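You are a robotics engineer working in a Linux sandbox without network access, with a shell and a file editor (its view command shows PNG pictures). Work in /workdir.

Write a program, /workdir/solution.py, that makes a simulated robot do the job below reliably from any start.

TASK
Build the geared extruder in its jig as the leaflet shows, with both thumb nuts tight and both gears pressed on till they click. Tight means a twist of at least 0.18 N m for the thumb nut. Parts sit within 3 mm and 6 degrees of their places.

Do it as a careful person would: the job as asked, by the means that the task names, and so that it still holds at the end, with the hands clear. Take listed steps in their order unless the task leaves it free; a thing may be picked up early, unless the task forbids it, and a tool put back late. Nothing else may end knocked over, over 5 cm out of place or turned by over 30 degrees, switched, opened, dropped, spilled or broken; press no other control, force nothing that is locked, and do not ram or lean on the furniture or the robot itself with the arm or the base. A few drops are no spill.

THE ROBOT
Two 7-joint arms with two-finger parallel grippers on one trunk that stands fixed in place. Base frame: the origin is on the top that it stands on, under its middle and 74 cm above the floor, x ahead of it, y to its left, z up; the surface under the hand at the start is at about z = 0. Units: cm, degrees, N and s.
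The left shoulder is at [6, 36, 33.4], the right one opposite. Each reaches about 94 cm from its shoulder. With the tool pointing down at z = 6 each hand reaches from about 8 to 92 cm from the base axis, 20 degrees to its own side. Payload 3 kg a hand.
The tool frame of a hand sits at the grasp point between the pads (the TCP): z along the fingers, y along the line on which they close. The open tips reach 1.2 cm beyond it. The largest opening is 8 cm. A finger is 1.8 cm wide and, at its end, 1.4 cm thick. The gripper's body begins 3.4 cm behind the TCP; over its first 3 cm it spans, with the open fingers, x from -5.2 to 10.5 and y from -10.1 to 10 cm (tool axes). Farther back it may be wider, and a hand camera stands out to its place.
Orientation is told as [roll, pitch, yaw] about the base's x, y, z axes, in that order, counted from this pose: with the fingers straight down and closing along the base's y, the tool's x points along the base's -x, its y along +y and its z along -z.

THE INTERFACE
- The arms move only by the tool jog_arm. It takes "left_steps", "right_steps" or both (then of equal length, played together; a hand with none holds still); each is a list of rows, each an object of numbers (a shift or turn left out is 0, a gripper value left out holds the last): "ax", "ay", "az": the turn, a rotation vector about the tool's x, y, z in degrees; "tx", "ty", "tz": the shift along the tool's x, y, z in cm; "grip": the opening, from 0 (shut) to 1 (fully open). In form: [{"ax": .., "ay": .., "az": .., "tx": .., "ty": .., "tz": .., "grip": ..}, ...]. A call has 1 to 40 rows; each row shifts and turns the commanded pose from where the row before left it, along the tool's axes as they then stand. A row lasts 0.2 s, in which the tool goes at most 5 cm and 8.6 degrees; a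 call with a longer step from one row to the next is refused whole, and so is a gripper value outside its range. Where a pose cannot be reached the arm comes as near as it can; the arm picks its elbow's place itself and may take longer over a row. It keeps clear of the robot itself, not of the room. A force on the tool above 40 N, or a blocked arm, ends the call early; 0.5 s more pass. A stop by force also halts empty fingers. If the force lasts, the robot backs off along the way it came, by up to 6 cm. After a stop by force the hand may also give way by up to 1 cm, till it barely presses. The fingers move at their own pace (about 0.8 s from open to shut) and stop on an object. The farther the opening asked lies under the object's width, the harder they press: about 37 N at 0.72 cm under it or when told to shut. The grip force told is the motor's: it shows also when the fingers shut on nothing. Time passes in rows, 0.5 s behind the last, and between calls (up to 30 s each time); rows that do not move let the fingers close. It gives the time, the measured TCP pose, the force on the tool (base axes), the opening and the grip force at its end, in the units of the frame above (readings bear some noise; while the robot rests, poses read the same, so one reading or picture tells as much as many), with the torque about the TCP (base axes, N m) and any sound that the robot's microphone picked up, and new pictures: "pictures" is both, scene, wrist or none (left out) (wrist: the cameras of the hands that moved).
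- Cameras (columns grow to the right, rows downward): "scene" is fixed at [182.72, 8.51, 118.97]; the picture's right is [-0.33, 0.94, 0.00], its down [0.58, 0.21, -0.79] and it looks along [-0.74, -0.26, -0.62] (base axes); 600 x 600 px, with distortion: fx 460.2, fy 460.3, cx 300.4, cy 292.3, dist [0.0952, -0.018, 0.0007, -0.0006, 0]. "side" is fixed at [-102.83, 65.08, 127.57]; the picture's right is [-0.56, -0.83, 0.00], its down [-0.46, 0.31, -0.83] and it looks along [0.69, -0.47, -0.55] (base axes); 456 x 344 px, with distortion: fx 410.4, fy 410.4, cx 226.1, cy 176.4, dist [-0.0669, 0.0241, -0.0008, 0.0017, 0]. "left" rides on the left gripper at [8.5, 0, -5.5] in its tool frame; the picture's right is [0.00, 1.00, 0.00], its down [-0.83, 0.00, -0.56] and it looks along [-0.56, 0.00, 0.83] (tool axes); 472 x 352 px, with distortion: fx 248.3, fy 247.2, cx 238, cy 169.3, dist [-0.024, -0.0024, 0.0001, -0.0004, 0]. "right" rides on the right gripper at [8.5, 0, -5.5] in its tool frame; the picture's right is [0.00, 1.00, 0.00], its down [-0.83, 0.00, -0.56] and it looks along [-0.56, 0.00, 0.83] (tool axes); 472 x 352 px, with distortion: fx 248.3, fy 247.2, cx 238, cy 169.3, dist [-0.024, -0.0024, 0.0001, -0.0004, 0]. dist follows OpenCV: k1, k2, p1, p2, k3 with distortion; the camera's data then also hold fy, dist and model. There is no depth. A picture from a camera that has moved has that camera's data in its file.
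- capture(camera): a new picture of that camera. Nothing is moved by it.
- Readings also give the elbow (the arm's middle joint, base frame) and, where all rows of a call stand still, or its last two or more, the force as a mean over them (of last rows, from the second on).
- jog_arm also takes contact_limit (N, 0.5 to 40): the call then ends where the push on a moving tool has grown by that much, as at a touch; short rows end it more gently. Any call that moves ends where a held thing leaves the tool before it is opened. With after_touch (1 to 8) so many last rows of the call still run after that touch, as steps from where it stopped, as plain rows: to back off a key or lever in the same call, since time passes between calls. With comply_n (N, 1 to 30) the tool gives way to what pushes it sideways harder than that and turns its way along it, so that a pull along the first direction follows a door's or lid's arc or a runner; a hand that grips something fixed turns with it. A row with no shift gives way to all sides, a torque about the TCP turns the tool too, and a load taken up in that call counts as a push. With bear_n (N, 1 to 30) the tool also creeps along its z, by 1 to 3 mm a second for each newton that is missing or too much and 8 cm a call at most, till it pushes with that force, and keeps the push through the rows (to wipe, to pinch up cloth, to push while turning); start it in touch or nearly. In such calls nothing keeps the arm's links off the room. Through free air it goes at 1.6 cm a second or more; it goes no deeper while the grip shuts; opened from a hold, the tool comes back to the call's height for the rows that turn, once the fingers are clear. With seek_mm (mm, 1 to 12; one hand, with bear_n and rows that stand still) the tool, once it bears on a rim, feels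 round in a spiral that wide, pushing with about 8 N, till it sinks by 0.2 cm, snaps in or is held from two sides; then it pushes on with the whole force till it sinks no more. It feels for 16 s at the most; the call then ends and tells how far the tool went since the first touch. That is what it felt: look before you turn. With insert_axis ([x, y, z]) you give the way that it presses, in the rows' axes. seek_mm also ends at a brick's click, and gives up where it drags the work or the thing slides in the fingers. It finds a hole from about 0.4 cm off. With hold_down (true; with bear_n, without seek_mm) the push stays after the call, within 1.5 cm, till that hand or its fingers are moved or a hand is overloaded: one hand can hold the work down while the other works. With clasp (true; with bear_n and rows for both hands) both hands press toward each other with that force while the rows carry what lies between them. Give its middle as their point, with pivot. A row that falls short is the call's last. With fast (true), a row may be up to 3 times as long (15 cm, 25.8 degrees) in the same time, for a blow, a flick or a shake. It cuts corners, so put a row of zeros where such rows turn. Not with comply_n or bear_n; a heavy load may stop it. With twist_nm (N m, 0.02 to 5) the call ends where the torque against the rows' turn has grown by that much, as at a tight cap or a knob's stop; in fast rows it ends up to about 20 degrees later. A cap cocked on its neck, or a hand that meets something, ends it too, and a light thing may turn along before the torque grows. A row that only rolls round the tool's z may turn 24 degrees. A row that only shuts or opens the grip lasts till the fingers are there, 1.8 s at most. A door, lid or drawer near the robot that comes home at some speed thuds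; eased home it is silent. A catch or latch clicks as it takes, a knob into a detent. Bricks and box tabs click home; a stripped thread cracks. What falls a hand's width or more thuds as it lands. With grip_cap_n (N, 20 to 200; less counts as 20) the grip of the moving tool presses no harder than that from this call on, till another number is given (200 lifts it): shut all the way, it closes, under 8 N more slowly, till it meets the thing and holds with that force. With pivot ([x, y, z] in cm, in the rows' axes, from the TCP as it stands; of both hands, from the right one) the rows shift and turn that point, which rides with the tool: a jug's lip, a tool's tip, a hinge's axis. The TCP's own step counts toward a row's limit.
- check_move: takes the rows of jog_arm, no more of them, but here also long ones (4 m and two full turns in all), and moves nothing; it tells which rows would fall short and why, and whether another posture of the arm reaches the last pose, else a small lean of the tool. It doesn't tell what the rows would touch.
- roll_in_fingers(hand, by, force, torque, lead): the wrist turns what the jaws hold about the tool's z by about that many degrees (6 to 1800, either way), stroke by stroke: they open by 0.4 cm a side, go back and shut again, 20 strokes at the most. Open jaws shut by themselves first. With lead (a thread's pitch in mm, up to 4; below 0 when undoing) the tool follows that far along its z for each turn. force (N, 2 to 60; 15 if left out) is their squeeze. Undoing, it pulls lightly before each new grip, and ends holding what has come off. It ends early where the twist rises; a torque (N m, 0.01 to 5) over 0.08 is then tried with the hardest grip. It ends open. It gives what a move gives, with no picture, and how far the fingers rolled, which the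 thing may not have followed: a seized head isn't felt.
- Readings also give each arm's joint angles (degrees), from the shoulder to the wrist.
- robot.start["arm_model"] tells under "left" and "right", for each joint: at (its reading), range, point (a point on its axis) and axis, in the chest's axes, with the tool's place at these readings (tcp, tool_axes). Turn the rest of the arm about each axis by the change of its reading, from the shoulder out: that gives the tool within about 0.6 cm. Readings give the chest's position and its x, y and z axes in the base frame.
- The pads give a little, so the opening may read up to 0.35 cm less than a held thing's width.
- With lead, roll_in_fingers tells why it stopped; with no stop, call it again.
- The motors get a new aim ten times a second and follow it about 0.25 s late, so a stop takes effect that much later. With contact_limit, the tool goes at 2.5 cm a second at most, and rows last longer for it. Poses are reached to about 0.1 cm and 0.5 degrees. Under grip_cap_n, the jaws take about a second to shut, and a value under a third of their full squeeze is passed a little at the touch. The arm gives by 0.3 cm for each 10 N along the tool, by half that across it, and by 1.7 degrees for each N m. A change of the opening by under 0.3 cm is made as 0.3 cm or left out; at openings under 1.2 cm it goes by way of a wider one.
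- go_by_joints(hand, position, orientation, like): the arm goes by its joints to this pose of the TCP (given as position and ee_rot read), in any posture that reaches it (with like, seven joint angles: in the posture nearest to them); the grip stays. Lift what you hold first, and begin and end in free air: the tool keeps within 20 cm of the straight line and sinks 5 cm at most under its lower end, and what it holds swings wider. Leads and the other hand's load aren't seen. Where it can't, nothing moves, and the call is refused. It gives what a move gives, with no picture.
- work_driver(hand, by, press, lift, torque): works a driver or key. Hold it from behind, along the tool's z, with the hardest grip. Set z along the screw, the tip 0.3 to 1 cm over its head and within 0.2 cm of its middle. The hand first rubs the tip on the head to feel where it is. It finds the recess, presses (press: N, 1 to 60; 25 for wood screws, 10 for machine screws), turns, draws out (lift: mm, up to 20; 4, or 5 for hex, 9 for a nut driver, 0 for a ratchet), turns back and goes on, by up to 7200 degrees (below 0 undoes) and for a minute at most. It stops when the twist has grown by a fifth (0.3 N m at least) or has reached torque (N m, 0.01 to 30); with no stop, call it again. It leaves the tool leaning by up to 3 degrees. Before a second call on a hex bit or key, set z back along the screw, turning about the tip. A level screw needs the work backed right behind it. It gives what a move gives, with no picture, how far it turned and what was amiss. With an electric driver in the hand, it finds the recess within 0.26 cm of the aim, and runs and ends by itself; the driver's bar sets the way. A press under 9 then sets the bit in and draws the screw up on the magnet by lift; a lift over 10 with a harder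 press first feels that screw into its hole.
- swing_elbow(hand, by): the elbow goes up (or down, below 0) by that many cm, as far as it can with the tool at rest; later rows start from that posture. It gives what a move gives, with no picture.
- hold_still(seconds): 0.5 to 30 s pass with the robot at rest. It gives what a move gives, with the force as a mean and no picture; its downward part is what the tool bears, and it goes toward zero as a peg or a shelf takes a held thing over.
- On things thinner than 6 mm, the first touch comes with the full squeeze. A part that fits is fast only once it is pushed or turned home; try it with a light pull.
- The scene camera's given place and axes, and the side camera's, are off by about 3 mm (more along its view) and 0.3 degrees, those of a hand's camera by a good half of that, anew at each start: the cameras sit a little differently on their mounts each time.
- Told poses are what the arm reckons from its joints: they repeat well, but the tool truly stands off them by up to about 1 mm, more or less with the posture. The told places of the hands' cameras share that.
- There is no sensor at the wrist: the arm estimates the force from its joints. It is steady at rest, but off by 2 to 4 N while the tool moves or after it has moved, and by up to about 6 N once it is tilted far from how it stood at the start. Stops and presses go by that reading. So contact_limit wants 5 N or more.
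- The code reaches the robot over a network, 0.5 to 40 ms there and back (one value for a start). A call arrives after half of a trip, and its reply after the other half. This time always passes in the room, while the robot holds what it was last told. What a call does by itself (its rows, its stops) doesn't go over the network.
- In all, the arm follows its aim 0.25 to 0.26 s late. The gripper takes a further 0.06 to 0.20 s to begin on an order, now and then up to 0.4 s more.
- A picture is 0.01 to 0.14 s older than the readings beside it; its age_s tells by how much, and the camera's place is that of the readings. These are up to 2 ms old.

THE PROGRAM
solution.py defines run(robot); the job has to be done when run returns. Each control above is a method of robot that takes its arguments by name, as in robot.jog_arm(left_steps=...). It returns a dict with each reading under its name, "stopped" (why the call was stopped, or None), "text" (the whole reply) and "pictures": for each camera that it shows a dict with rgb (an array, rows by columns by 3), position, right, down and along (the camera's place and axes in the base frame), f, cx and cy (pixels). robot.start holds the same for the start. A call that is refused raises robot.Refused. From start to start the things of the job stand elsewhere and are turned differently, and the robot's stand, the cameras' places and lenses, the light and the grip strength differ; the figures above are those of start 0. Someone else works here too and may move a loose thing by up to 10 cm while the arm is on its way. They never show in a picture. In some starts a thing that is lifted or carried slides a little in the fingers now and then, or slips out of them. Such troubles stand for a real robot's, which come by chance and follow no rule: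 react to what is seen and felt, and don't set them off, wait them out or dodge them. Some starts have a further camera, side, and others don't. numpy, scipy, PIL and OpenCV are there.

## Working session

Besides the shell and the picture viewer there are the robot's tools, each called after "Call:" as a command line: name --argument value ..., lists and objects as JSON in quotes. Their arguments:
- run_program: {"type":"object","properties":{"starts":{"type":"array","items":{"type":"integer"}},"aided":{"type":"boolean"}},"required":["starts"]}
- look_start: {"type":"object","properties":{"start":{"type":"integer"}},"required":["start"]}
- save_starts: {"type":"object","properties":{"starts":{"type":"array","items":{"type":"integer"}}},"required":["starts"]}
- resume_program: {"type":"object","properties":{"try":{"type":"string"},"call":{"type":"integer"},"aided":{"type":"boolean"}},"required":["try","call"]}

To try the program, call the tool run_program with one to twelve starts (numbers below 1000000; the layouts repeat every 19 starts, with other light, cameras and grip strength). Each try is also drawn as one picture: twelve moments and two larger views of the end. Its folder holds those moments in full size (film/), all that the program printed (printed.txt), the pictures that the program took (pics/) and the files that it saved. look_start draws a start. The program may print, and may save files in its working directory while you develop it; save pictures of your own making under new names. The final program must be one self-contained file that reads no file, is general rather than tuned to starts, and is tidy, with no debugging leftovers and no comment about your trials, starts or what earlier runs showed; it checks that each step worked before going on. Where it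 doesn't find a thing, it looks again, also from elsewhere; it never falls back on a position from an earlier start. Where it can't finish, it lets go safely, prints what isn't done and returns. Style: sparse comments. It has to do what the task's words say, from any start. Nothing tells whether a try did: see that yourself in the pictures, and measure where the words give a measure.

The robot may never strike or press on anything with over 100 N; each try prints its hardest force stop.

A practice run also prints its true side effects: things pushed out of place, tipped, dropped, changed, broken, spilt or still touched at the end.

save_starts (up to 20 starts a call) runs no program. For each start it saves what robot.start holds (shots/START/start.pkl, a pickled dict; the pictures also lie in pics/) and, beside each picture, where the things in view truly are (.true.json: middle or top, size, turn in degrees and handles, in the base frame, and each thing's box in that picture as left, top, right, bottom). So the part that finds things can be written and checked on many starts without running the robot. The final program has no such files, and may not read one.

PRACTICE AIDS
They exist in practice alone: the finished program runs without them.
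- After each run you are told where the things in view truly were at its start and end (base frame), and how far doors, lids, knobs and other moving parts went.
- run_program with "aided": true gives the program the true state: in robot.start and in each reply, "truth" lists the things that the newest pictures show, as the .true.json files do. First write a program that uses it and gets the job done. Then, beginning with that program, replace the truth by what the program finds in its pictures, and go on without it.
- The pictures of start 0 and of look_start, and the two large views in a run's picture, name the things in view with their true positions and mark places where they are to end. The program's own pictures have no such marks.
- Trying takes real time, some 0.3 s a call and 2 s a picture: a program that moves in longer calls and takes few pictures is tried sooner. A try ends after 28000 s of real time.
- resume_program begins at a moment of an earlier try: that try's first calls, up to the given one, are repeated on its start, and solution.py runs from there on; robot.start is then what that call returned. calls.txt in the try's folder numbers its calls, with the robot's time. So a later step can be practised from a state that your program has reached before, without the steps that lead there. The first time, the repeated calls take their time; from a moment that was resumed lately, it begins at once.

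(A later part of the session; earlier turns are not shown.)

```bash
cd /workdir && cat dev/p7_job.py; cat dev/e6_nuts.txt
```

```text
# ---------------------------------------------------------------- the job

# seat: the part's place in the kit's axes; on: the step whose part it goes onto; entry: how high over the seat it
# meets that; yaws, tips, width: how the fingers hold it; short: how high over the seat they have to let go;
# press: the point on the part and the opening with which the finger tips press it home.
Step = namedtuple("Step", "kind seat on entry yaws tips width short press")
STEPS = (
    Step(MOTOR, (MOTOR_X, 0, 0.5), None, 1.7, (0, 180), (0, 0, 2.2), 4.2, 0, None),
    Step(BEARING, (SHAFT_X, 0, DECK), None, 0.4, (0,), (0, 0, 0.4), 2.4, 0.1, ((0, 0, 0.8), 0.3)),
    Step(SHAFT, (SHAFT_X, 0, DECK), 1, 0.8, (0,), (0, 0, 2.75), 0.8, 0, None),
    Step(IDLER, (*PIVOT, DECK), None, 1.2, (90, -90), (0, -0.35, 0.2), 1.4, 0.15, ((0, -0.3, 0.8), 0.9)),
    Step(BEARING, (*np.add(PIVOT, IDLER_PIN), DECK + 0.8), 3, 0.9, (0,), (0, 0, 0.2), 2.4, 0.3, ((0, 0, 0.8), 0.3)),
    Step(GUIDE, (*SOCKET, DECK), None, 0.5, (-90, 90), (0, -0.1, 1.45), 1.4, 0.15, ((0, 0, 2.0), 0.3)),
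    Step(SPRING, (-5.64, 2.0, DECK + 0.6), None, 1.0, (-90,), (0, 0.15, -0.05), 2.2, 0.58, ((0, 0.15, 0.6), 0.3)),
    Step(COVER, (0, 0, POST_TOP), None, 2.7, (0, 180), (0.6, 0, -0.3), 4.4, 0, ((0.6, 0, 0.6), 2.5)),
    Step(NUT, (STUDS_X[0], 0, COVER_TOP), None, 0.65, (0,), (0, 0, 0.3), 2.6, 0, None),
    Step(NUT, (STUDS_X[1], 0, COVER_TOP), None, 0.65, (0,), (0, 0, 0.3), 2.6, 0, None),
    Step(PINION, (MOTOR_X, 0, 5.1), 0, 1.8, (0,), (0, 0, 1.15), 1.5, 0, None),
    Step(WHEEL, (SHAFT_X, 0, 5.1), 2, 2.0, (0,), (0, 0, 1.15), 2.4, 0, None),
)


def grasps_for(step):
    return np.array([pose(np.add(step.tips, EZ * 1.2), tool_axes(yaw)) for yaw in step.yaws])


def misfit(part, goal):
    """How far the part is from the goal: sideways, in height and in degrees."""
    away = part.middle() - apply(goal, part.shape.middle())
    if part.kind.period < 40:
        angle = min(angle_between((part.T @ S)[:3, 2], goal[:3, 2]) for S in part.kind.alike)
    elif part.kind is SPRING:
        angle = abs(wrap(angle_between(part.T[:3, 0], goal[:3, 0]), 180))
    else:
        angle = min(norm(rotvec(inv(goal) @ part.T @ S)) for S in part.kind.alike)
    return norm(away[:2]), away[2], angle


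class Builder:
    def __init__(self, robot):
        self.robot = robot
        self.arms = Arm(robot, "left"), Arm(robot, "right")
        self.world = None
        self.built, self.shunned = [], []

    # ---- getting about

    def go(self, poses):
        reply = self.arm.follow(poses)
        if reply["stopped"] or self.arm.off(poses[-1]) > 1.5:
            raise Mishap(f"the arm did not get there ({reply['stopped']})")
        self.arm.raise_elbow()

    def travel(self, goal):
        """Goes up, across and down, high enough to clear any loose part wherever it has been put."""
        arm, start = self.arm, self.arm.T
        relief = self.world.relief(arm.load) if self.world else Relief([])
        loose = [p for p in self.world.loose() if p is not arm.load] if self.world else []
        floor = max([apply(p.T, p.shape.corners)[:, 2].max() for p in loose if p.kind is not SHAFT], default=0)
        cargo = apply(arm.held, arm.load.shape.wire) if arm.load else EZ[None] * 1.2
        stride = 2.5 if arm.load else 4.0
        for height in np.arange(min(start[2, 3], goal[2, 3]), 50):
            high = [shifted(T, EZ * max(0, height - T[2, 3])) for T in (start, goal)]
            way = np.array(arm.way(*high, 0.8))
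            lowest = apply_each(way, cargo)
            if max(arm.lifts(relief, way, 0, round(arm.gap, 1))[-1].max(), relief.lifts(lowest)[-1].max(),
                   floor - lowest[..., 2].min()) < -1:
                break
        corners = [start] + high + [goal]
        legs = [arm.way(a, b, stride) for a, b in zip(corners, corners[1:]) if not np.allclose(a, b)]
        self.go(sum(legs, []) or [goal])

    def park(self, arm):
        arm.move(shifted(arm.T, EZ * max(0, 34 - arm.T[2, 3])))
        arm.move(arm.home)

    def use(self, arm):
        if arm is not self.arm:
            self.park(self.arm)
            self.arm = arm
        if not arm.calibrated:
            self.calibrate([])

    def look_from(self, tool):
        self.travel(tool)
        return self.arm.look()

    # ---- looking

    def calibrate(self, views):
        """Finds how the camera sits on the hand, from views all round the frame."""
        arm, frame = self.arm, self.world.frame
        views = list(views)
        for yaw, pitch in ((0, 25), (0, 0), (-90, 0), (-175, 0)):
            R = tool_axes(yaw * arm.sign, pitch)
            views.append(self.look_from(camera_pose(frame.middle() - 17 * R @ GAZE, R)))
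        T, arm.mount = calibrate(views, frame.T, arm.mount)
        self.world.move_kit(T)
        arm.calibrated = True

    def wide_view(self, x, y):
        """A view from high over this point, or from as near to there as the arm gets."""
        options = list(product(range(-20, 21), (20, 10, 0)))
        tools = np.array([camera_pose((x + ahead, y, 29), tool_axes(0, pitch)) for ahead, pitch in options])
        costs = self.arm.strain(tools) + [abs(ahead) + 0.25 * (20 - pitch) for ahead, pitch in options]
        return self.look_from(tools[costs.argmin()])

    def survey_views(self, aside=0.0):
        x, y, _ = apply(self.world.board.T, (0, -6, 0))
        return [self.wide_view(x + ahead, y + aside) for ahead in (-32, -14, 4, 21)]

    def find_kit(self):
        self.park(self.arms[1])
        self.arm.move(shifted(self.arm.T, EZ * max(0, 32 - self.arm.T[2, 3])))
        for x, y in ((40, 0), (50, 12), (30, 12), (45, -12)):
            overview = self.look_from(camera_pose((x, y, 42), tool_axes(0, 20)))
            score, T = find_frame(overview)
            if score > 0.3:
                break
        else:
            raise Mishap("the frame is not to be seen")
        world = self.world = World(T)
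        self.calibrate([overview])
        world.board.T = world.frame.T
        views = self.survey_views()
        world.fit_furniture([overview] + views)
        for kind in WANTED:
            score, T = world.spot(kind, views)
            if score > kind.sure:
                world.parts.append(Body(kind, T))

    def viewpoints(self, arm, part):
        """The tool's poses from which the arm can see the part closely, with a cost for each."""
        place, near = part.middle(), 13.5 + 0.6 * part.shape.radius()
        outward = unit(np.cross(place - arm.shoulder, EZ))
        tools, costs = [], []
        for yaw, lean, farther in product(range(0, 360, 20), (-20, 0, 15, 30), (0, 3, 7)):
            R = rot(outward * lean) @ tool_axes(yaw)
            tools.append(camera_pose(place - (near + farther) * R @ GAZE, R))
            costs.append(0.015 * abs(lean) + 0.2 * farther + 2 * ramp(angle_between(R @ GAZE, -EZ), 40, 70))
        tools = np.array(tools)
        clear = arm.lifts(self.world.relief(), tools, 0, OPEN)[-1] < -1
        return tools, np.where(clear, costs + arm.strain(tools), np.inf)

    def close_views(self, part, count=2):
        tools, costs = self.viewpoints(self.arm, part)
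        views = []
        for _ in range(count):
            best = np.argmin(costs + np.abs(self.arm.twist(tools) - self.arm.twist(self.arm.T)) / 150)
            if np.isinf(costs[best]):
                raise Mishap(f"the {part.kind.name} cannot be looked at")
            views.append(self.look_from(tools[best]))
            costs = costs + 4 * ramp(norm(tools[:, :3, :3] @ GAZE - tools[best, :3, :3] @ GAZE), 0.7, 0)
        return views

    def search(self, kind, near=None):
        """Looks for a part round where it was last, and then all over the board."""
        def around():
            return [self.wide_view(max(near[0] - 6, 14), max(near[1], -6) + aside) for aside in (-5, 5)]

        looks = [self.survey_views, lambda: self.survey_views(14)]
        for look in looks if near is None else [around] + looks:
            score, T = self.world.spot(kind, look(), fallen=True)
            if score > kind.sure:
                self.world.parts.append(Body(kind, T))
                return self.world.parts[-1]
        raise Mishap(f"no {kind.name} is to be seen")

    def study(self, part):
        """Takes a close look at a loose part; tells whether it is still there."""
        score, T = self.world.examine(part, self.close_views(part))
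        if score > part.kind.sure:
            part.T = T
        return score > part.kind.sure

    # ---- planning

    def seat_of(self, step):
        T = self.world.frame.T @ pose(step.seat)
        if step.on is not None:
            place = apply(self.built[step.on].T, np.subtract(step.seat, STEPS[step.on].seat) + EZ * step.entry)
            T = shifted(T, (place - T[:3, 3]) * (1, 1, 0))
        return T

    def free_place(self, part):
        """A clear patch of the board on which to set a part down."""
        relief = self.world.relief(part)
        places = apply(self.world.board.T, lattice((22, 8, 0), 1) + (0, -3, 0))
        around = places[:, None] + lattice((9, 9, 0), 0.5)
        x, y = np.moveaxis(relief.cell(around), -1, 0)
        rough = np.abs(relief.maps[3][x, y] - BOARD) > 0.2
        room = np.where(rough, norm(around - places[:, None]), 9).min(1)
        return places[np.argmax(room.clip(0, part.shape.radius() + 4) - 0.03 * norm(places - part.middle()))]

    def plan_direct(self, part, step, relief):
        """The best way to take the part as the step needs it held."""
        grasps, plans = grasps_for(step), []
        for arm in self.arms:
            costs = arm.strain(self.seat_of(step) @ grasps) + 0.3 * np.arange(len(grasps)) + self.bother(arm)
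            plans.append(plan_pick(part, grasps, [step.width] * len(grasps), costs, arm, relief, self.shunned))
        return min(plans, key=lambda plan: plan.cost)

    def bother(self, arm):
        return 0.6 * (arm is not self.arm) + 0.3 * (not arm.calibrated)

    def plan(self, part, step):
        """How to take the part, the grasp, and where to set it down first if it cannot be taken as the step needs."""
        relief, kind = self.world.relief(part), part.kind
        plan = self.plan_direct(part, step, relief)
        best = plan, grasps_for(step)[plan.index or 0], None
        for rests, extra in ((kind.rests[:1], 1.5), (kind.rests[1:], 12)):
            if best[0].cost > extra + 1 and rests:
                place = self.free_place(part)
                goals = np.array([World.resting(kind, place, S[:3, :3] @ R, BOARD) for R in rests for S in spins(12)])
                worth = [min(self.plan_direct(Body(kind, T), step, relief).cost, 6) for T in goals]
                for arm in self.arms:
                    costs, chosen = plan_rests(kind, goals, np.add(worth, extra + self.bother(arm)), arm, relief)
                    plan = plan_pick(part, *grasps_of(kind)[:2], costs, arm, relief, self.shunned)
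                    if plan.cost < best[0].cost:
                        best = plan, grasps_of(kind)[0][plan.index], chosen[plan.index]
        if np.isinf(best[0].cost):
            raise Mishap(f"the fingers cannot get at the {kind.name}")
        return best

    # ---- handling

    def take(self, part, plan, grasp):
        """Picks the part up; tells whether it was still there."""
        arm, pick = self.arm, plan.pick
        up = unit(EZ - pick[:3, 1] * pick[2, 1])
        clear = np.max((apply(part.T, part.shape.corners) - pick[:3, 3]) @ up) + 1.5
        self.travel(shifted(pick, up * (clear + 1.5)))
        score, T = self.world.track(part, [arm.look()], 0.4, 1.0)
        if score < part.kind.sure:
            return False
        pick, part.T = T @ inv(part.T) @ pick, T @ plan.relabel
        arm.grip(plan.gap)
        if arm.settle(shifted(pick, up * clear), 0.15) and not arm.feel(shifted(pick, up * 0.05)):
            arm.settle(pick)
        if arm.off(pick) > 0.4:
            raise Mishap(f"the fingers met something beside the {part.kind.name}")
        before = arm.T
        arm.grip(0)
        if not plan.width - 0.45 < arm.gap < plan.width + 0.25:
            arm.grip(plan.gap)
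            raise Mishap(f"the fingers did not close on the {part.kind.name}")
        arm.load, arm.held = part, shifted(inv(grasp), apply(inv(before), pick[:3, 3]) * (1, 0, 1))
        self.width = arm.gap
        arm.move(shifted(arm.T, up * 3), 0.6)
        self.check_load(arm.look())
        return True

    def check_load(self, view):
        """Sees how the part now lies in the fingers."""
        arm, part = self.arm, self.arm.load
        if arm.gap < self.width - 0.4:
            raise Mishap(f"the {part.kind.name} slipped out of the fingers")
        sights, axes = self.world.sights([view], part.kind, part.middle(), part), arm.T[:3, :3]
        T = refine(sights, part.T, spread=(0.03, 0.03, 0.003, 0.05, 0.1, 0.2), axes=axes, reaches=(4, 3, 2, 2, 1.5))
        _, slid = climb(sights, T, [axes[:, 1]], [axes[:, 2]], (10, 5, 2))
        slid = refine(sights, slid, spread=(0.02, 0.03, 0.3, 0.1, 5, 0.2), axes=axes)
        if match(sights, slid)[0] > match(sights, T)[0] + 0.05:
            T = slid
        arm.held, part.T = inv(arm.T) @ T, T

    def let_go(self, wider=0.4):
        arm = self.arm
        arm.load = None
        arm.grip(arm.gap + wider)
        arm.move(shifted(arm.T, EZ * 3.5), 0.6)
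        arm.grip(OPEN)

    def set_down(self, goal):
        tool = goal @ inv(self.arm.held)
        self.travel(shifted(tool, EZ * 2))
        self.arm.settle(shifted(tool, EZ * 0.6), 0.1)
        self.arm.feel(shifted(tool, -EZ * 0.3), 0.1)
        self.let_go(1.0)

    def hover(self, step):
        """Holds the part over its seat and looks; gives the tool's pose with which it would be seated."""
        arm, world = self.arm, self.world
        self.travel(shifted(self.seat_of(step) @ inv(arm.held), EZ * (step.entry + 2)))
        view = arm.look()
        self.check_load(view)
        world.follow_frame([view])
        return self.seat_of(step) @ inv(arm.held)

    def insert(self, step):
        """Lowers the held part to its seat, and feels for the way in if it does not go straight in."""
        arm = self.arm
        for _ in range(3):
            tool = self.hover(step)
            if arm.settle(shifted(tool, EZ * (step.entry + 0.3)), 0.05):
                arm.feel(shifted(arm.T, EZ * (tool[2, 3] + (step.short or -0.2) - arm.T[2, 3])), 0.12)
            for width in (3, 4):
                if step.short + 0.15 < arm.T[2, 3] - tool[2, 3] < step.entry + 0.3:
                    if not arm.jog([{}] * 3, bear_n=10, seek_mm=width)["stopped"]:
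                        break
            away = arm.T[:3, 3] - tool[:3, 3]
            if -0.35 < away[2] < step.short + 0.2 and norm(away[:2]) < 0.6:
                return
            arm.move(shifted(arm.T, EZ * (step.entry + 2 - away[2])), 0.6)
        raise Mishap(f"the {step.kind.name} does not go in")

    def press(self, part, step):
        arm, (point, gap) = self.arm, step.press
        tool = self.seat_of(step) @ pose(np.add(point, EZ * 1.2), tool_axes(step.yaws[0]))
        arm.grip(gap)
        self.travel(shifted(tool, EZ * 2))
        if arm.settle(shifted(tool, EZ), 0.1):
            arm.move(shifted(tool, -EZ * 0.7), 0.12, contact_limit=14)
        arm.move(shifted(arm.T, EZ * 3.5), 1.0)
        arm.grip(OPEN)

    def inspect(self, part, step):
        views = self.close_views(part)
        self.world.follow_frame(views)
        score, part.T = self.world.examine(part, views)
        if score < part.kind.sure:
            raise Mishap(f"the {part.kind.name} is not where it was put")
        return misfit(part, self.seat_of(step))

    def verify(self, part, step):
        """Makes sure by looking that the part is seated, and presses it home if it stands proud."""
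        aside, proud, angle = self.inspect(part, step)
        if step.press and aside < 0.4 and 0.1 < proud < 0.8 and angle < 20:
            self.press(part, step)
            aside, proud, angle = self.inspect(part, step)
        if aside > 0.4 or abs(proud) > 0.25 or angle > 9:
            raise Mishap(f"the {part.kind.name} does not sit in its place")
        part.seat = inv(self.world.frame.T) @ part.T

    def attempt(self, step):
        """Brings a part of the step's kind one move nearer to its seat."""
        world = self.world
        part = min(world.loose(step.kind), key=lambda p: norm(p.T[:3, 3] - world.frame.T[:3, 3]), default=None)
        part = part or self.search(step.kind)
        self.use(self.plan(part, step)[0].arm)
        if not self.study(part):
            world.parts.remove(part)
            self.search(step.kind, part.middle())
            return
        plan, grasp, rest = self.plan(part, step)
        if plan.arm is not self.arm or not self.take(part, plan, grasp):
            return
        if rest is not None:
            self.set_down(rest)
            return
        self.insert(step)
        self.let_go()
        part.T = self.seat_of(step)
        self.verify(part, step)
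        self.built.append(part)

    def build(self, step):
        done = len(self.built)
        for _ in range(6):
            self.attempt(step)
            if len(self.built) > done:
                return
        raise Mishap("gave up")


def run(robot):
    builder = Builder(robot)
    builder.find_kit()
    for step in STEPS[len(builder.built):]:
        builder.build(step)
def experiment(b):
    arm=b.arm; w=b.world
    p=min(w.loose(NUT),key=lambda p:-p.T[2,3]); p.seat=inv(w.frame.T)@p.T; b.built.append(p)
    def fetch(step):
        part=w.loose(step.kind)[0]
        b.use(b.plan(part, step)[0].arm)
        b.study(part)
        plan,grasp,rest=b.plan(part,step)
        assert rest is None and plan.arm is b.arm
        b.take(part,plan,grasp); keep(b)
        tool=b.hover(step); log('seat tool',tool[:3,3])
        b.arm.settle(shifted(tool,EZ*(step.entry+.4)),.05)
        b.arm.feel(shifted(b.arm.T,-EZ*(step.entry+.4)),.12)
        return part,tool
    step=STEPS[9]; part,tool=fetch(step); arm=b.arm
    log(arm.jog([{}]*3,bear_n=8,seek_mm=2)['stopped'])
    base=arm.T
    arm.jog([{'az':8.3}]*7,bear_n=5,grip_cap_n=20)
    for i in range(25):
        away=apply(inv(arm.T),base[:3,3]-EZ*min(.016+.032*(i+.5),.6))
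        arm.jog([{'grip':3.3/8},dict(zip(ROW,away.tolist()))]+[{'az':(yaw_of(arm.T@inv(base))-58)/6}]*6+[{},{'grip':0}])
        r=arm.jog([{'az':116/6}]*6,twist_nm=.25)
        log(i,arm.T[:3,3],'%.1f'%yaw_of(arm.T@inv(base)),arm.gap,arm.force)
        if r['stopped']:
            away=apply(inv(arm.T),base[:3,3]-EZ*.6)
            arm.jog([{'grip':3.3/8},dict(zip(ROW,away.tolist()))]+[{'az':(yaw_of(arm.T@inv(base))-58)/6}]*6+[{},{'grip':0}],grip_cap_n=200,pictures='wrist')
            log(terr(NUT,b.seat_of(step)))
            r=arm.jog([{'az':2.9}]*40,twist_nm=.4,pictures='wrist'); log(yaw_of(arm.T@inv(base)),terr(NUT,b.seat_of(step)))
            if r['stopped']: break
    b.let_go(.9); part.T=b.seat_of(step); b.verify(part,step); b.built.append(part); keep(b)
    for step in STEPS[10:]:
        part,tool=fetch(step); arm=b.arm
        log(arm.jog([{}]*3,bear_n=10,seek_mm=3)['stopped'])
        for f in (15,20,25,30):
            r=arm.jog([{}]*8,bear_n=f); log([l for l in r['text'].split('\n') if not l.startswith(('left','right','chest','clock'))])
        b.let_go(.9); part.T=b.seat_of(step); b.inspect(part,step); b.built.append(part); part.seat=inv(w.frame.T)@part.T; keep(b)
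```

```bash
cd /workdir && cat dev/dbg.py dev/hooks.py dev/mk.py dev/ed.py dev/m.py dev/off.py; ls runs
```

```text
# ================================================================ development hooks
import pickle, time, base64, zlib, traceback
from PIL import Image
np.set_printoptions(precision=2, suppress=True, linewidth=200)
D = dict(calls=0, truth={}, n=0, t0=time.time(), clock=0, b=None)
NM = {'motor': 'extruder motor', 'bearing': 'sealed bearing', 'spring': 'idler spring'}
KINDS = {k.name: k for k in WANTED}
LOG = open('log.txt', 'w', buffering=1); EVENTS = []
def log(*a): print('[%d %.0f]' % (D['calls'], D['clock']), ' '.join(' '.join(map(str, a)).split()).replace('[ ', '[').replace(' ]', ']').replace(',', ''), file=LOG)
class Spy:
    def __init__(s, r):
        s.r = r; s.start = dict(r.start); s.Refused = r.Refused
        if STATE: s.start['pictures'] = {k: dict(position=[0, 0, 0], right=EX, down=EY, along=EZ) for k in ('left', 'right')}
    def __getattr__(s, name):
        def call(**k):
            o = getattr(s.r, name)(**k); D['calls'] += 1; D['clock'] = o.get('clock', D['clock']); D['last'] = o
            tr = o.get('truth')
            if tr and o.get('pictures'): D['truth'] = tr['things'] if isinstance(tr, dict) else tr
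            known = ('stopped', 'text', 'clock', 'pictures', 'truth', 'chest')
            std = ('position', 'ee_rot', 'ft_force', 'wrist_torque', 'finger_gap', 'grasp_force', 'joint angles', 'elbow')
            extra = {a: b for a, b in o.items() if not a.startswith(known) and not a.endswith(std) and 'mean' not in a and 'joints allow' not in a}
            if o['stopped'] or extra or 'seek_mm' in k or 'bear_n' in k or name != 'jog_arm':
                if name == 'swing_elbow': extra = {}
                h = k.get('hand') or ('left' if 'left_steps' in k else 'right')
                log('   ', name[:4] * (name != 'jog_arm'), {a: b for a, b in k.items() if 'steps' not in a and (a, b) != ('contact_limit', 6)} or '', ('TOUCH' if 'as much as was asked' in o['stopped'] else 'SANK' if 'it sank' in o['stopped'] else 'STOP:' + o['stopped'][:150]) if o['stopped'] else '', {a[-22:]: b for a, b in extra.items()} or '',
                    'p', o.get(h + '_position'), 'F', o.get(h + '_ft_force'), 'Tz', o.get(h + '_wrist_torque', [0] * 3)[2], 'gap', o.get(h + '_finger_gap'), o.get(h + '_joint angles') if 'reach' in str(extra) else '')
            for a in D['b'].arms if D['b'] else ():
                if a.side + '_steps' in k or k.get('hand') == a.side:
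                    a.read(o); u = unit(a._wrist(a.T)[0] - a.shoulder); sw = angle_between(np.cross(u, EZ), np.cross(u, a.elbow - a.shoulder))
                    if sw > 30 or abs(a.joints[4]) > 60: log('ELBOW', a.side, '%.0f' % sw, a.T[:3, 3].round(), 'bend %.0f %.0f' % a.bend(a.T), np.rint(a.joints).astype(int))
            return o
        return call
def snap(tag, views, bodies, centre=None, size=130):
    D['n'] += 1; ims = []
    W = D['b'].world
    for v in views:
        im = cv2.resize(v.image.clip(0, 255).astype(np.uint8), None, fx=2, fy=2, interpolation=cv2.INTER_CUBIC)
        for (b, T), col in zip(bodies, ((0, 255, 255), (255, 0, 255), (0, 255, 0))):
            for p in Sight(v, b.kind, b.middle(), [o for o in W.bodies(b) if o.kind is not COVER], 8).edges(T)[1]:
                x, y = np.rint((p + .5) * 2 - .5).astype(int); im[y:y + 2, x:x + 2] = col
        c = (v.project(apply(bodies[0][1], bodies[0][0].shape.middle())).clip(size, v.size - size) * 2).astype(int)
        ims.append(im[c[1] - 2 * size:c[1] + 2 * size, c[0] - 2 * size:c[0] + 2 * size])
    Image.fromarray(np.concatenate(ims, 1)).save('d%03d_%s.jpg' % (D['calls'], tag), quality=88)
def brief(T): return '%s yaw %.1f tilt %.1f' % (T[:3, 3], yaw_of(T), angle_between(EZ, T[:3, 2]))
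def terr(kind, T):
    c = [t for t in D['truth'] if t['name'] == NM.get(kind.name, kind.name)]
    if not c: return ''
    m = apply(T, kind.shape.middle()); t = min(c, key=lambda t: norm(m - t['centre']))
    return '| true %s yaw %s tilt %s err %s' % (t['centre'], t.get('yaw'), t.get('tilt'), m - t['centre'])
def hook(cls, name):
    def deco(f):
        orig = getattr(cls, name)
        setattr(cls, name, lambda *a, **k: f(orig, *a, **k))
    return deco
def dump(b):
    w = b.world
    return dict(calls=D['calls'], frame=w.frame.T, board=w.board.T, leaflet=w.leaflet.T, arm=b.arms.index(b.arm),
                parts=[(p.kind.name, p.T, p.seat) for p in w.parts], built=[w.parts.index(p) for p in b.built],
                arms=[(a.mount, a.calibrated, a.woods, w.parts.index(a.load) if a.load else None, a.held) for a in b.arms])
def restore(b, s):
    w = b.world = World(s['frame']); w.board.T = s['board']; w.leaflet.T = s['leaflet']; b.arm = b.arms[s['arm']]; D['calls'] = s['calls']
    for n, T, seat in s['parts']:
        w.parts.append(Body(KINDS[n], T)); w.parts[-1].seat = seat
    b.built = [w.parts[i] for i in s['built']]
    for a, (a.mount, a.calibrated, a.woods, load, a.held) in zip(b.arms, s['arms']):
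        a.load = None if load is None else w.parts[load]
    b.width = b.arm.width = b.arm.gap
def keep(b): pickle.dump(dump(b), open('state%03d.pkl' % D['calls'], 'wb'))
#HOOKS
@hook(Builder, '__init__')
def _(orig, b, robot): orig(b, robot); D['b'] = b
@hook(Arm, 'look')
def _(orig, a):
    v = orig(a); v.meta = (D.setdefault('pics', 0), a.T, a.gap, a.side, np.median(a.woods, 0)); D['pics'] += 1; return v
def event(name, part, views):
    b = D['b']; EVENTS.append((name, b.world.parts.index(part) if part in b.world.parts else getattr(part, 'name', None), [v.meta for v in views], dump(b), D['truth']))
@hook(Builder, 'inspect')
def _(orig, b, *a):
    r = orig(b, *a); log('MISFIT', np.array(r)); return r
@hook(World, 'examine')
def _(orig, w, part, views):
    event('examine', part, views)
    sc, T = orig(w, part, views); log('examine', part.kind.name, '%.2f' % sc, brief(T), terr(part.kind, T)); snap('ex', views, [(part, T)]); return sc, T
@hook(World, 'spot')
def _(orig, w, kind, *a, **k):
    event('spot', kind, a[0]); sc, T = orig(w, kind, *a, **k); log('spot', kind.name, '%.2f' % sc, brief(T) if T is not None else None); return sc, T
@hook(World, 'track')
def _(orig, w, body, views, *a, **k):
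    event('track', body, views); sc, T = orig(w, body, views, *a, **k); log('track', body.kind.name, '%.2f' % sc, 'moved', T[:3, 3] - body.T[:3, 3], '%.1f' % yaw_of(T @ inv(body.T)))
    load = D['b'].arm.load
    snap('tr', views, ([(load, load.T)] if load else []) + [(body, T)]); return sc, T
@hook(Arm, 'feel')
def _(orig, a, T, *r):
    o = orig(a, T, *r); D.setdefault('errs', []).append(np.rint(np.r_[(a.T[:3, 3] - T[:3, 3]) * 100, norm(rotvec(a.T @ inv(T))) * 10]).astype(int).tolist()); return o
@hook(Arm, 'settle')
def _(orig, a, *r):
    D['errs'] = []; o = orig(a, *r); log('settle', *D['errs']); return o
@hook(Builder, 'calibrate')
def _(orig, b, *r):
    orig(b, *r); log('calibrated', b.arm.side, brief(b.world.frame.T), 'mount', b.arm.mount[:3, 3])
@hook(Builder, 'plan')
def _(orig, b, *a):
    p, g, rest = orig(b, *a); log('plan %.2f' % p.cost, p.arm.side, 'gap %.1f yaw %.0f lean %.0f' % (p.gap, yaw_of(p.pick[:3, :3] @ DOWN), lean_of(p.pick)), 'direct' if rest is None else 'tips %s via ' % apply(g, EZ * 1.2) + brief(rest)); return p, g, rest
@hook(Builder, 'check_load')
def _(orig, b, view):
    a = b.arm; event('load', a.load, [view]); h = a.held; r = orig(b, view); p = a.load; m = p.shape.middle()
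    log('load gap %.2f' % a.gap, 'score %.2f' % match(b.world.sights([view], p.kind, p.middle(), p), p.T)[0], 'change', apply(a.held, m) - apply(h, m), rotvec(a.held @ inv(h)), terr(p.kind, p.T)); snap('ld', [view], [(p, p.T)]); return r
@hook(Builder, 'insert')
def _(orig, b, step, *a):
    keep(b); r = orig(b, step, *a); log('inserted', r, 'at', brief(inv(b.seat_of(step)) @ b.arm.T @ b.arm.held)); return r
@hook(Builder, 'build')
def _(orig, b, step):
    if len(b.built) >= STOP: raise SystemExit
    keep(b); log('=== STEP', len(b.built), step.kind.name, 'real %.0f' % (time.time() - D['t0'])); return orig(b, step)
@hook(Builder, 'find_kit')
def _(orig, b):
    if STATE: restore(b, pickle.loads(zlib.decompress(base64.b64decode(STATE))))
    else: orig(b)
    if 'experiment' in globals(): experiment(b); raise SystemExit
_run = run
def run(robot):
    try: _run(Spy(robot))
    except SystemExit: pass
    except Exception as e: traceback.print_exc(file=LOG); print(repr(e))
    pickle.dump(EVENTS, open('events.pkl', 'wb')); print('built', len(D['b'].built))
    if D['b'].world: keep(D['b'])
    log('END real %.0f cpu %.0f' % (time.time() - D['t0'], time.process_time()), 'built', len(D['b'].built))
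"""mk.py [final] [stop=N] [state=runs/x/stateNNN.pkl] [exp=file]"""
import sys,glob,base64,zlib
a=dict((x.split('=')+[1])[:2] for x in sys.argv[1:])
s=''.join(open(f).read() for f in sorted(glob.glob('/workdir/dev/p[0-9]_*.py')))
if 'final' not in a:
    s+=open('/workdir/dev/dbg.py').read()+'STOP=%s\nSTATE=%r\n'%(a.get('stop',99),base64.b64encode(zlib.compress(open(a['state'],'rb').read())) if 'state' in a else None)+open('/workdir/dev/hooks.py').read()
    if 'exp' in a: s+=open(a['exp']).read()
open('/workdir/solution.py','w').write(s);compile(s,'solution','exec');print(len(s.splitlines()),'lines')
def sub(p,*pairs):
    import glob
    p=glob.glob('/workdir/dev/'+p+'*.py')[0];s=open(p).read()
    for a,b in zip(pairs[::2],pairs[1::2]):
        assert a in s,a
        s=s.replace(a,b)
    open(p,'w').write(s)
def between(p,a,b,new):
    import glob
    p=glob.glob('/workdir/dev/'+p+'*.py')[0];s=open(p).read();i=s.index(a);j=s.index(b,i+1) if b else len(s)
    open(p,'w').write(s[:i]+new+s[j:])
"""m.py dir cols [scale] patterns... -> /tmp/a.jpg"""
import sys,glob;sys.path.insert(0,'/workdir/dev')
from util import *
d=glob.glob('/workdir/runs/'+sys.argv[1]+'*')[0] if '_' not in sys.argv[1] else '/workdir/runs/'+sys.argv[1];cols=int(sys.argv[2]);sc=float(sys.argv[3]);ims=[]
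for p in sys.argv[4:]:
    for f in sorted(glob.glob(d+'/'+p+'*[gG]')):
        im=np.array(Image.open(f).convert('RGB'));h=im.shape[0]
        for part in ([im[:,i:i+h].copy() for i in range(0,im.shape[1],h)] if f.endswith('jpg') else [im]):
            part=cv2.resize(part,None,fx=sc,fy=sc,interpolation=cv2.INTER_AREA);cv2.putText(part,f.split('/')[-1][:-4],(3,14),0,.5,(255,255,255),1);ims.append(part)
save(tile(ims,cols))
"""offline replay: exec this. events(run) -> list of Ev(name, part, views, world, truth, call, load)"""
import glob,pickle,sys,types
sys.path.insert(0,'/workdir/dev')
for _f in sorted(glob.glob('/workdir/dev/p[0-9]_*.py')): exec(compile(open(_f).read(),_f,'exec'))
from util import load,tile,save
np.set_printoptions(precision=2,suppress=True,linewidth=200)
KINDS={k.name:k for k in WANTED}
NM = {'motor': 'extruder motor', 'bearing': 'sealed bearing', 'spring': 'idler spring'}
def mkworld(s):
    w=World(s['frame']);w.board.T=s['board'];w.leaflet.T=s['leaflet']
    for n,T,seat in s['parts']:
        w.parts.append(Body(KINDS[n],T));w.parts[-1].seat=seat
    return w
class Ev:
    def __init__(s,run,pics,e):
        s.run=run;s.name,pi,s.metas,s.state,s.truth=e;s.pics=pics;s.world=mkworld(s.state);s.call=s.state['calls']
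        s.part=s.world.parts[pi] if isinstance(pi,int) else s.world.frame if pi is None else None
        s.kind=s.part.kind if s.part else KINDS[pi]
    @property
    def views(s):
        if not hasattr(s,'_v'): s._v=[View(load(s.pics[i]),T,gap,s.state['arms'][side=='right'][0],wood) for i,T,gap,side,wood in s.metas]
        return s._v
    def true(s,T=None,kind=None):
        kind=kind or s.kind;T=s.part.T if T is None else T
        c=[t for t in s.truth if t['name']==NM.get(kind.name,kind.name)];m=apply(T,kind.shape.middle())
        return min(c,key=lambda t:norm(m-t['centre'])) if c else None
def events(run,name=None,kind=None):
    d='/workdir/runs/'+run;ev=pickle.load(open(d+'/events.pkl','rb'))
    pics=sorted([f for f in glob.glob(d+'/pics/*.png') if '/000_' not in f and ('left' in f or 'right' in f)],key=lambda f:int(f.split('/')[-1].split('_')[0]))
    ms=[m for e in ev for m in e[2]][:8]
    pics=min((pics[o:] for o in range(3) if len(pics)-o>max(m[0] for m in ms)),key=lambda P:sum(norm(load(P[m[0]])['position']-apply(m[1],CAMERA)) for m in ms))
    out=[Ev(run,pics,e) for e in ev if name in (None,e[0])]
    return [e for e in out if kind in (None,e.kind)]
def brief(T): return '%s yaw %.1f tilt %.1f' % (T[:3, 3], yaw_of(T), angle_between(EZ, T[:3, 2]))
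def draw(v,centre,r,items=(),px=400,text=''):
    """items: (sight,T)"""
    c=v.project(np.asarray(centre,float));k=px/(2*r);M=np.array([[k,0,px/2-k*c[0]],[0,k,px/2-k*c[1]]])
    im=cv2.warpAffine(v.image.clip(0,255).astype(np.uint8),M,(px,px),flags=cv2.INTER_CUBIC)
    for (sg,T),col in zip(items,[(0,255,255),(255,0,255),(0,255,0)]*5):
        for p in sg.edges(T)[1]:
            x,y=np.rint(M@np.r_[p,1]).astype(int)
            if 0<x<px and 0<y<px: im[y-1:y+1,x-1:x+1]=col
    cv2.putText(im,text,(3,14),0,.5,(255,255,255),1);return im
002_start0
003_start0
004_start0
005_start11
005_start13
005_start15
005_start16
005_start3
005_start4
005_start5
005_start7
005_start8
005_start9
006_start0
007_start0
008_start0
009_start0
009_start1
009_start2
010_start0
010_start1
010_start10
010_start2
010_start6
011_start0
012_start0
013_start0
014_start0
015_start0
016_start0
017_start0
018_start0
019_start0
020_start0
021_start0
022_start0
023_start0
```

```bash
cd /workdir && ls /tmp/e*.py; for f in /tmp/e[2-5].py; do echo "--- $f"; cat $f; done; cat runs/023_start0/log.txt | tail -80
```

```text
/tmp/e.py
/tmp/e1.py
/tmp/e2.py
/tmp/e3.py
/tmp/e4.py
/tmp/e5.py
/tmp/e6.py
/tmp/e7.py
--- /tmp/e2.py
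def experiment(b):
    arm=b.arm; part=b.built[4]; idler=b.built[3]
    tool=pose(part.middle()+EZ*1.6, tool_axes(0))
    arm.grip(1.2); b.travel(shifted(tool,EZ*2)); arm.settle(shifted(tool,EZ*.4),.1)
    arm.jog([{}]*10,bear_n=12); arm.jog([{}]*8,bear_n=24)
    arm.move(shifted(arm.T,EZ*3),1); arm.grip(3.6)
    tool=b.world.frame.T@pose((*PIVOT,DECK),yaw=-1.5)@pose((-.06,5.95,1.3+1.2),tool_axes(-90))
    b.travel(shifted(tool,EZ*2)); arm.settle(tool); arm.grip(1.45); log('gap',arm.gap, D['last']['right_grasp_force']); arm.grip(2.5)
    arm.move(shifted(arm.T,EZ*3),1); arm.grip(8)
    v=b.close_views(idler); b.world.follow_frame(v)
    for p in (idler,part):
        p.T=b.world.examine(p,v)[1]; p.seat=inv(b.world.frame.T)@p.T
    for s in STEPS[5:8]: b.build(s)
--- /tmp/e3.py
def experiment(b):
    p=b.world.loose(SPRING)[0]; p.T=b.seat_of(STEPS[6]); p.seat=inv(b.world.frame.T)@p.T; b.built.append(p)
    b.build(STEPS[7])
--- /tmp/e4.py
def experiment(b):
    arm=b.arm; step=STEPS[8]; w=b.world
    part=min(w.loose(NUT),key=lambda p:-p.T[0,3])
    b.study(part)
    plan,grasp,rest=b.plan(part,step)
    b.take(part,plan,grasp)
    tool=b.hover(step); log('seat tool',tool[:3,3])
    arm.settle(shifted(tool,EZ*1.1),.05)
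    arm.feel(shifted(arm.T,-EZ*1.1),.12)
    keep(b)
    arm.jog([{}]*3,bear_n=8,seek_mm=2)
    keep(b)
    for i in range(6):
        r=arm.read(b.robot.roll_in_fingers(hand=arm.side,by=360,force=15,torque=0.25,lead=1))
        log([l for l in r['text'].split('\n') if not l.startswith(('left_','right_','chest'))])
        if r['stopped']: break
    keep(b)
    b.let_go(); part.T=b.seat_of(step); b.inspect(part,step)
--- /tmp/e5.py
def experiment(b):
    arm=b.arm
    def rep(tag,r):
        t=min([t for t in D['truth'] if t['name']=='thumb nut'],key=lambda t:abs(t['centre'][0]-41))
        log(tag,'STOP' if r['stopped'] else '-','yaw %.1f'%yaw_of(arm.T[:3,:3]@DOWN),'Tz',arm.torque[2],'gap',arm.gap,'nut',t['yaw'],[l for l in r['text'].split('\n') if not l.startswith(('left','right','chest','clock','stopped','pic','truth'))])
    def turn(tag,a,n,**k):
        r=arm.jog([{'az':a}]*n,pictures='wrist',**k); rep('%s %sx%s %s'%(tag,a,n,k),r); return r['stopped']
    turn('back',-20,8)
    for th in (.03,.06,.1,.15): turn('free',3,12,twist_nm=th)
    turn('back',-20,7)
    for th in (.06,.1,.15): turn('free',15,3,twist_nm=th)
    turn('back',-20,7)
    arm.grip(0)
    for i in range(2): turn('run',15,6,twist_nm=.15)
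    arm.grip(3.6); turn('back',-20,9); arm.grip(0)
    for th in (.1,.15,.2,.25,.3,.35,.4,.5,.6,.7,.8):
        if not turn('tight',2,30,twist_nm=th) and th>.3: break
        arm.grip(3.6); arm.jog([{'az':-3},{'az':-3},{'az':1},{'az':1},{'az':1}]); arm.grip(0)
    arm.grip(3.5)
[381 1071] 0 [54.18 6.09 7.67] -58.3 2.39 [0.3 3.6 -0.2]
[383 1076] 1 [54.18 5.98 7.96] -58.2 2.54 [-1.6 4.3 -0.8]
[385 1083] 2 [54.21 5.98 7.89] -57.9 2.36 [0.2 7.2 -0.9]
[387 1089] 3 [54.21 5.99 7.83] -57.8 2.54 [1.2 4.2 0.2]
[389 1096] {'twist_nm': 0.25} STOP:stopped in row 6 (right hand): the torque grew by the amount asked; the commanded pose is now the measured one p [54.19 6.04 7.8] F [-1.3 1.9 -1.2] Tz 0.12 gap 2.36
[389 1096] 4 [54.19 6.04 7.8] -34.1 2.36 [-1.3 1.9 -1.2]
[390 1099] | true [54.3 6.0 7.0] yaw 126.0 tilt 0 err [-0.09 0.15 -0.45]
[391 1108] -57.69816741079836 | true [54.3 5.9 7.0] yaw 10.0 tilt 0 err [-0.09 0.25 -0.45]
[393 1113] 5 [54.2 6.07 7.74] -58.5 2.48 [1.8 2.3 -0.6]
[395 1118] 6 [54.17 6.08 7.79] -57.9 2.45 [-0.7 2.9 -0.2]
[397 1124] 7 [54.17 5.97 7.73] -57.8 2.42 [-2.3 4.3 0.2]
[399 1130] 8 [54.18 6.02 7.67] -57.9 2.51 [-3. 4.4 -0.3]
[401 1135] 9 [54.2 6.08 7.63] -58.3 2.33 [-1.5 5.4 0.7]
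[403 1140] 10 [54.21 5.95 7.7] -57.7 2.51 [-0.7 4.8 -0.2]
[405 1146] 11 [54.23 5.96 7.58] -58.1 2.42 [-1.3 5.5 0.4]
[407 1152] 12 [54.23 6.05 7.53] -57.9 2.45 [-1.1 4.2 0.]
[409 1158] 13 [54.17 5.99 7.59] -58.3 2.51 [1.8 6.4 0.4]
[411 1164] 14 [54.23 5.98 7.42] -57.8 2.36 [-0.3 6.3 -0.7]
[413 1170] 15 [54.18 6. 7.48] -57.8 2.51 [-0.9 4.7 -0.5]
[415 1174] {'twist_nm': 0.25} STOP:stopped in row 6 (right hand): the torque grew by the amount asked; the commanded pose is now the measured one p [54.24 6.01 7.4] F [0.4 2.0 -0.4] Tz -0.28 gap 2.33
[415 1174] 16 [54.24 6.01 7.4] -31.0 2.33 [0.4 2. -0.4]
[416 1178] | true [54.2 5.9 6.6] yaw 82.0 tilt 0 err [0.01 0.25 -0.05]
[417 1179] {'twist_nm': 0.4 'pictures': 'wrist'} STOP:stopped in row 3 (right hand): the torque grew by the amount asked; the commanded pose is now the measured one p [54.19 5.92 7.38] F [-0.6 -0.3 1.0] Tz -0.22 gap 2.33
[417 1179] 56.798167410798364 | true [54.2 5.9 6.6] yaw 80.0 tilt 0 err [0.01 0.25 -0.05]
[424 1189] track frame 0.36 moved [0.06 -0.1 -0.] -0.1
[424 1189] examine thumb nut 0.62 [54.24 6.02 5.79] yaw -11.6 tilt 0.0 | true [54.2 5.9 6.6] yaw 81.0 tilt 0 err [0.04 0.12 -0.06]
[424 1189] MISFIT [0.04 -0. 0.]
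[424 1189] plan 0.91 left gap 2.9 yaw -131 lean 7 direct
[427 1207] ELBOW left 38 [16. -15. 8.] bend 55 0 [29 45 53 115 -39 65 5]
[428 1208] swin {'hand': 'left' 'by': 30} p [15.87 -14.98 7.73] F [0.2 -0.1 -0.2] Tz 0.06 gap 7.97
[431 1213] examine small gear 0.70 [15.57 -12.5 0.83] yaw 18.1 tilt 0.0 | true [15.5 -12.4 1.9] yaw 83.0 tilt 0 err [0.09 -0.1 -0.02]
[431 1213] plan 1.91 left gap 2.9 yaw -113 lean 12 direct
[433 1220] track small gear 0.72 moved [0.03 -0. 0.] -0.1
[435 1228] settle [-3 -5 0 0]
[437 1230] settle [4 -5 2 1]
[440 1235] load gap 1.33 score 0.70 change [-0. -0.01 -0.16] [0. -0.75 -0.02] | true [16.0 -12.6 4.8] yaw 86.0 tilt 11 err [0.08 -0.09 0.1]
[442 1246] load gap 1.33 score 0.65 change [0. 0. 0.] [0. -0. -0.01] | true [50.8 5.9 10.8] yaw -160.0 tilt 1 err [0.07 0.02 0.03]
[442 1246] track frame 0.40 moved [0.02 -0.08 0.] -0.0
[442 1246] seat tool [50.89 5.89 8.14]
[446 1251] settle [4 -8 1 2] [-1 7 1 1] [3 1 3 4] [-10 1 -12 3]
[447 1256] TOUCH p [50.88 5.86 8.37] F [-0.3 -1.0 2.8] Tz 0.12 gap 1.33
[448 1263] {'bear_n': 10 'seek_mm': 3} SANK {' since the first touch': [-0.04 0.01 0.0]} p [50.82 5.86 8.35] F [-0.3 -0.3 3.7] Tz 0.22 gap 1.33
[448 1263] stopped in row 3 (left hand): it sank and bears again or is held from two sides; the commanded pose is now the measured one
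[449 1265] {'bear_n': 15} p [50.91 5.84 8.3] F [-3.7 2.1 15.1] Tz 0.24 gap 1.33
[449 1265] []
[450 1267] {'bear_n': 20} {'heard': 'snap'} p [50.89 5.86 8.19] F [-5.2 4.6 19.8] Tz 0.19 gap 1.33
[450 1267] ['heard: snap']
[451 1269] {'bear_n': 25} p [50.93 5.84 8.19] F [-6.8 5.5 24.2] Tz 0.19 gap 1.33
[451 1269] []
[452 1271] {'bear_n': 30} p [51.0 5.83 8.19] F [-7.4 4.9 30.1] Tz 0.21 gap 1.33
[452 1271] []
[459 1283] track frame 0.47 moved [0.1 -0.05 -0.] -0.0
[459 1283] examine small gear 0.74 [50.99 5.83 5.99] yaw 5.7 tilt 0.0 | true [50.9 5.8 7.0] yaw -158.0 tilt 0 err [0.11 0.03 0.04]
[459 1283] MISFIT [0.03 0.09 0.]
[459 1283] plan 0.17 left gap 3.8 yaw -106 lean 0 direct
[463 1293] examine large gear 0.81 [29.63 -10.78 0.85] yaw 0.6 tilt 0.0 | true [29.5 -10.7 1.9] yaw -111.0 tilt 0 err [0.13 -0.08 0.]
[463 1293] plan 0.17 left gap 3.8 yaw -105 lean 0 direct
[465 1302] track large gear 0.78 moved [-0.04 0.02 0.] 0.0
[467 1311] settle [0 1 4 3]
[469 1313] settle [-6 -2 1 5]
[472 1318] load gap 2.29 score 0.77 change [-0.02 0.01 -0.] [-0.01 -0.04 0.33] | true [29.5 -10.7 4.8] yaw -111.0 tilt 0 err [0.07 -0.02 0.08]
[474 1330] load gap 2.29 score 0.68 change [-0.01 -0. -0.] [-0.01 -0.04 0.15] | true [46.3 5.7 10.9] yaw -5.0 tilt 0 err [0.12 0.03 0.06]
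[474 1330] track frame 0.43 moved [0.04 0.01 0.] -0.0
[474 1330] seat tool [46.44 5.74 8.27]
[478 1335] settle [-2 -3 -3 3] [-1 -2 -2 2] [1 -1 10 4] [-3 -1 -8 2]
[479 1340] TOUCH p [46.46 5.74 8.47] F [0.1 -1.6 3.0] Tz 0.2 gap 2.29
[480 1347] {'bear_n': 10 'seek_mm': 3} SANK {' since the first touch': [-0.38 0.32 0.0]} p [46.11 6.09 8.48] F [0.3 -2.7 0.7] Tz 0.09 gap 2.26
[480 1347] stopped in row 3 (left hand): it sank and bears again or is held from two sides; the commanded pose is now the measured one
[481 1349] {'bear_n': 15} p [46.23 6.03 8.4] F [0.9 -1.0 12.6] Tz 0.23 gap 2.23
[481 1349] []
[482 1352] {'bear_n': 20} {'heard': 'snap'} p [46.26 6.02 8.27] F [-1.1 0.6 19.3] Tz 0.27 gap 2.23
[482 1352] ['heard: snap']
[483 1354] {'bear_n': 25} p [46.32 6.01 8.19] F [-2.0 2.1 24.3] Tz 0.34 gap 2.23
[483 1354] []
[484 1356] {'bear_n': 30} p [46.35 6.01 8.19] F [-3.8 3.1 29.4] Tz 0.34 gap 2.23
[484 1356] []
[491 1368] track frame 0.47 moved [-0.07 0.06 -0.] -0.0
[491 1368] examine large gear 0.71 [46.41 5.94 7.95] yaw 115.3 tilt 180.0 | true [46.3 5.9 7.0] yaw -10.0 tilt 0 err [0.11 0.04 -0.1]
[491 1368] MISFIT [0.14 -0.05 180.]
[491 1368] END real 677 cpu 61 built 12
```

```bash
cd /workdir && ls runs/023_start0 runs/023_start0/pics | head -80; python3 dev/m.py 023_start0 4 0.6 'd*_ex'
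```

```text
runs/023_start0:
calls.txt
d360_ex.jpg
d362_tr.jpg
d371_ld.jpg
d373_ld.jpg
d373_tr.jpg
d424_ex.jpg
d424_tr.jpg
d431_ex.jpg
d433_tr.jpg
d440_ld.jpg
d442_ld.jpg
d442_tr.jpg
d459_ex.jpg
d459_tr.jpg
d463_ex.jpg
d465_tr.jpg
d472_ld.jpg
d474_ld.jpg
d474_tr.jpg
d491_ex.jpg
d491_tr.jpg
events.pkl
film
film.png
log.txt
pics
printed.txt
solution.py
state371.pkl
state424.pkl
state440.pkl
state459.pkl
state472.pkl
state491.pkl

runs/023_start0/pics:
412_left.json
412_left.png
416_right.json
416_right.png
418_right.json
418_right.png
420_right.json
420_right.png
429_right.json
429_right.png
432_right.json
432_right.png
449_right.json
449_right.png
450_right.json
450_right.png
477_right.json
477_right.png
478_right.json
478_right.png
483_right.json
483_right.png
485_right.json
485_right.png
490_left.json
490_left.png
492_left.json
492_left.png
494_left.json
494_left.png
502_left.json
502_left.png
504_left.json
504_left.png
519_left.json
519_left.png
521_left.json
521_left.png
523_left.json
523_left.png
525_left.json
525_left.png
```

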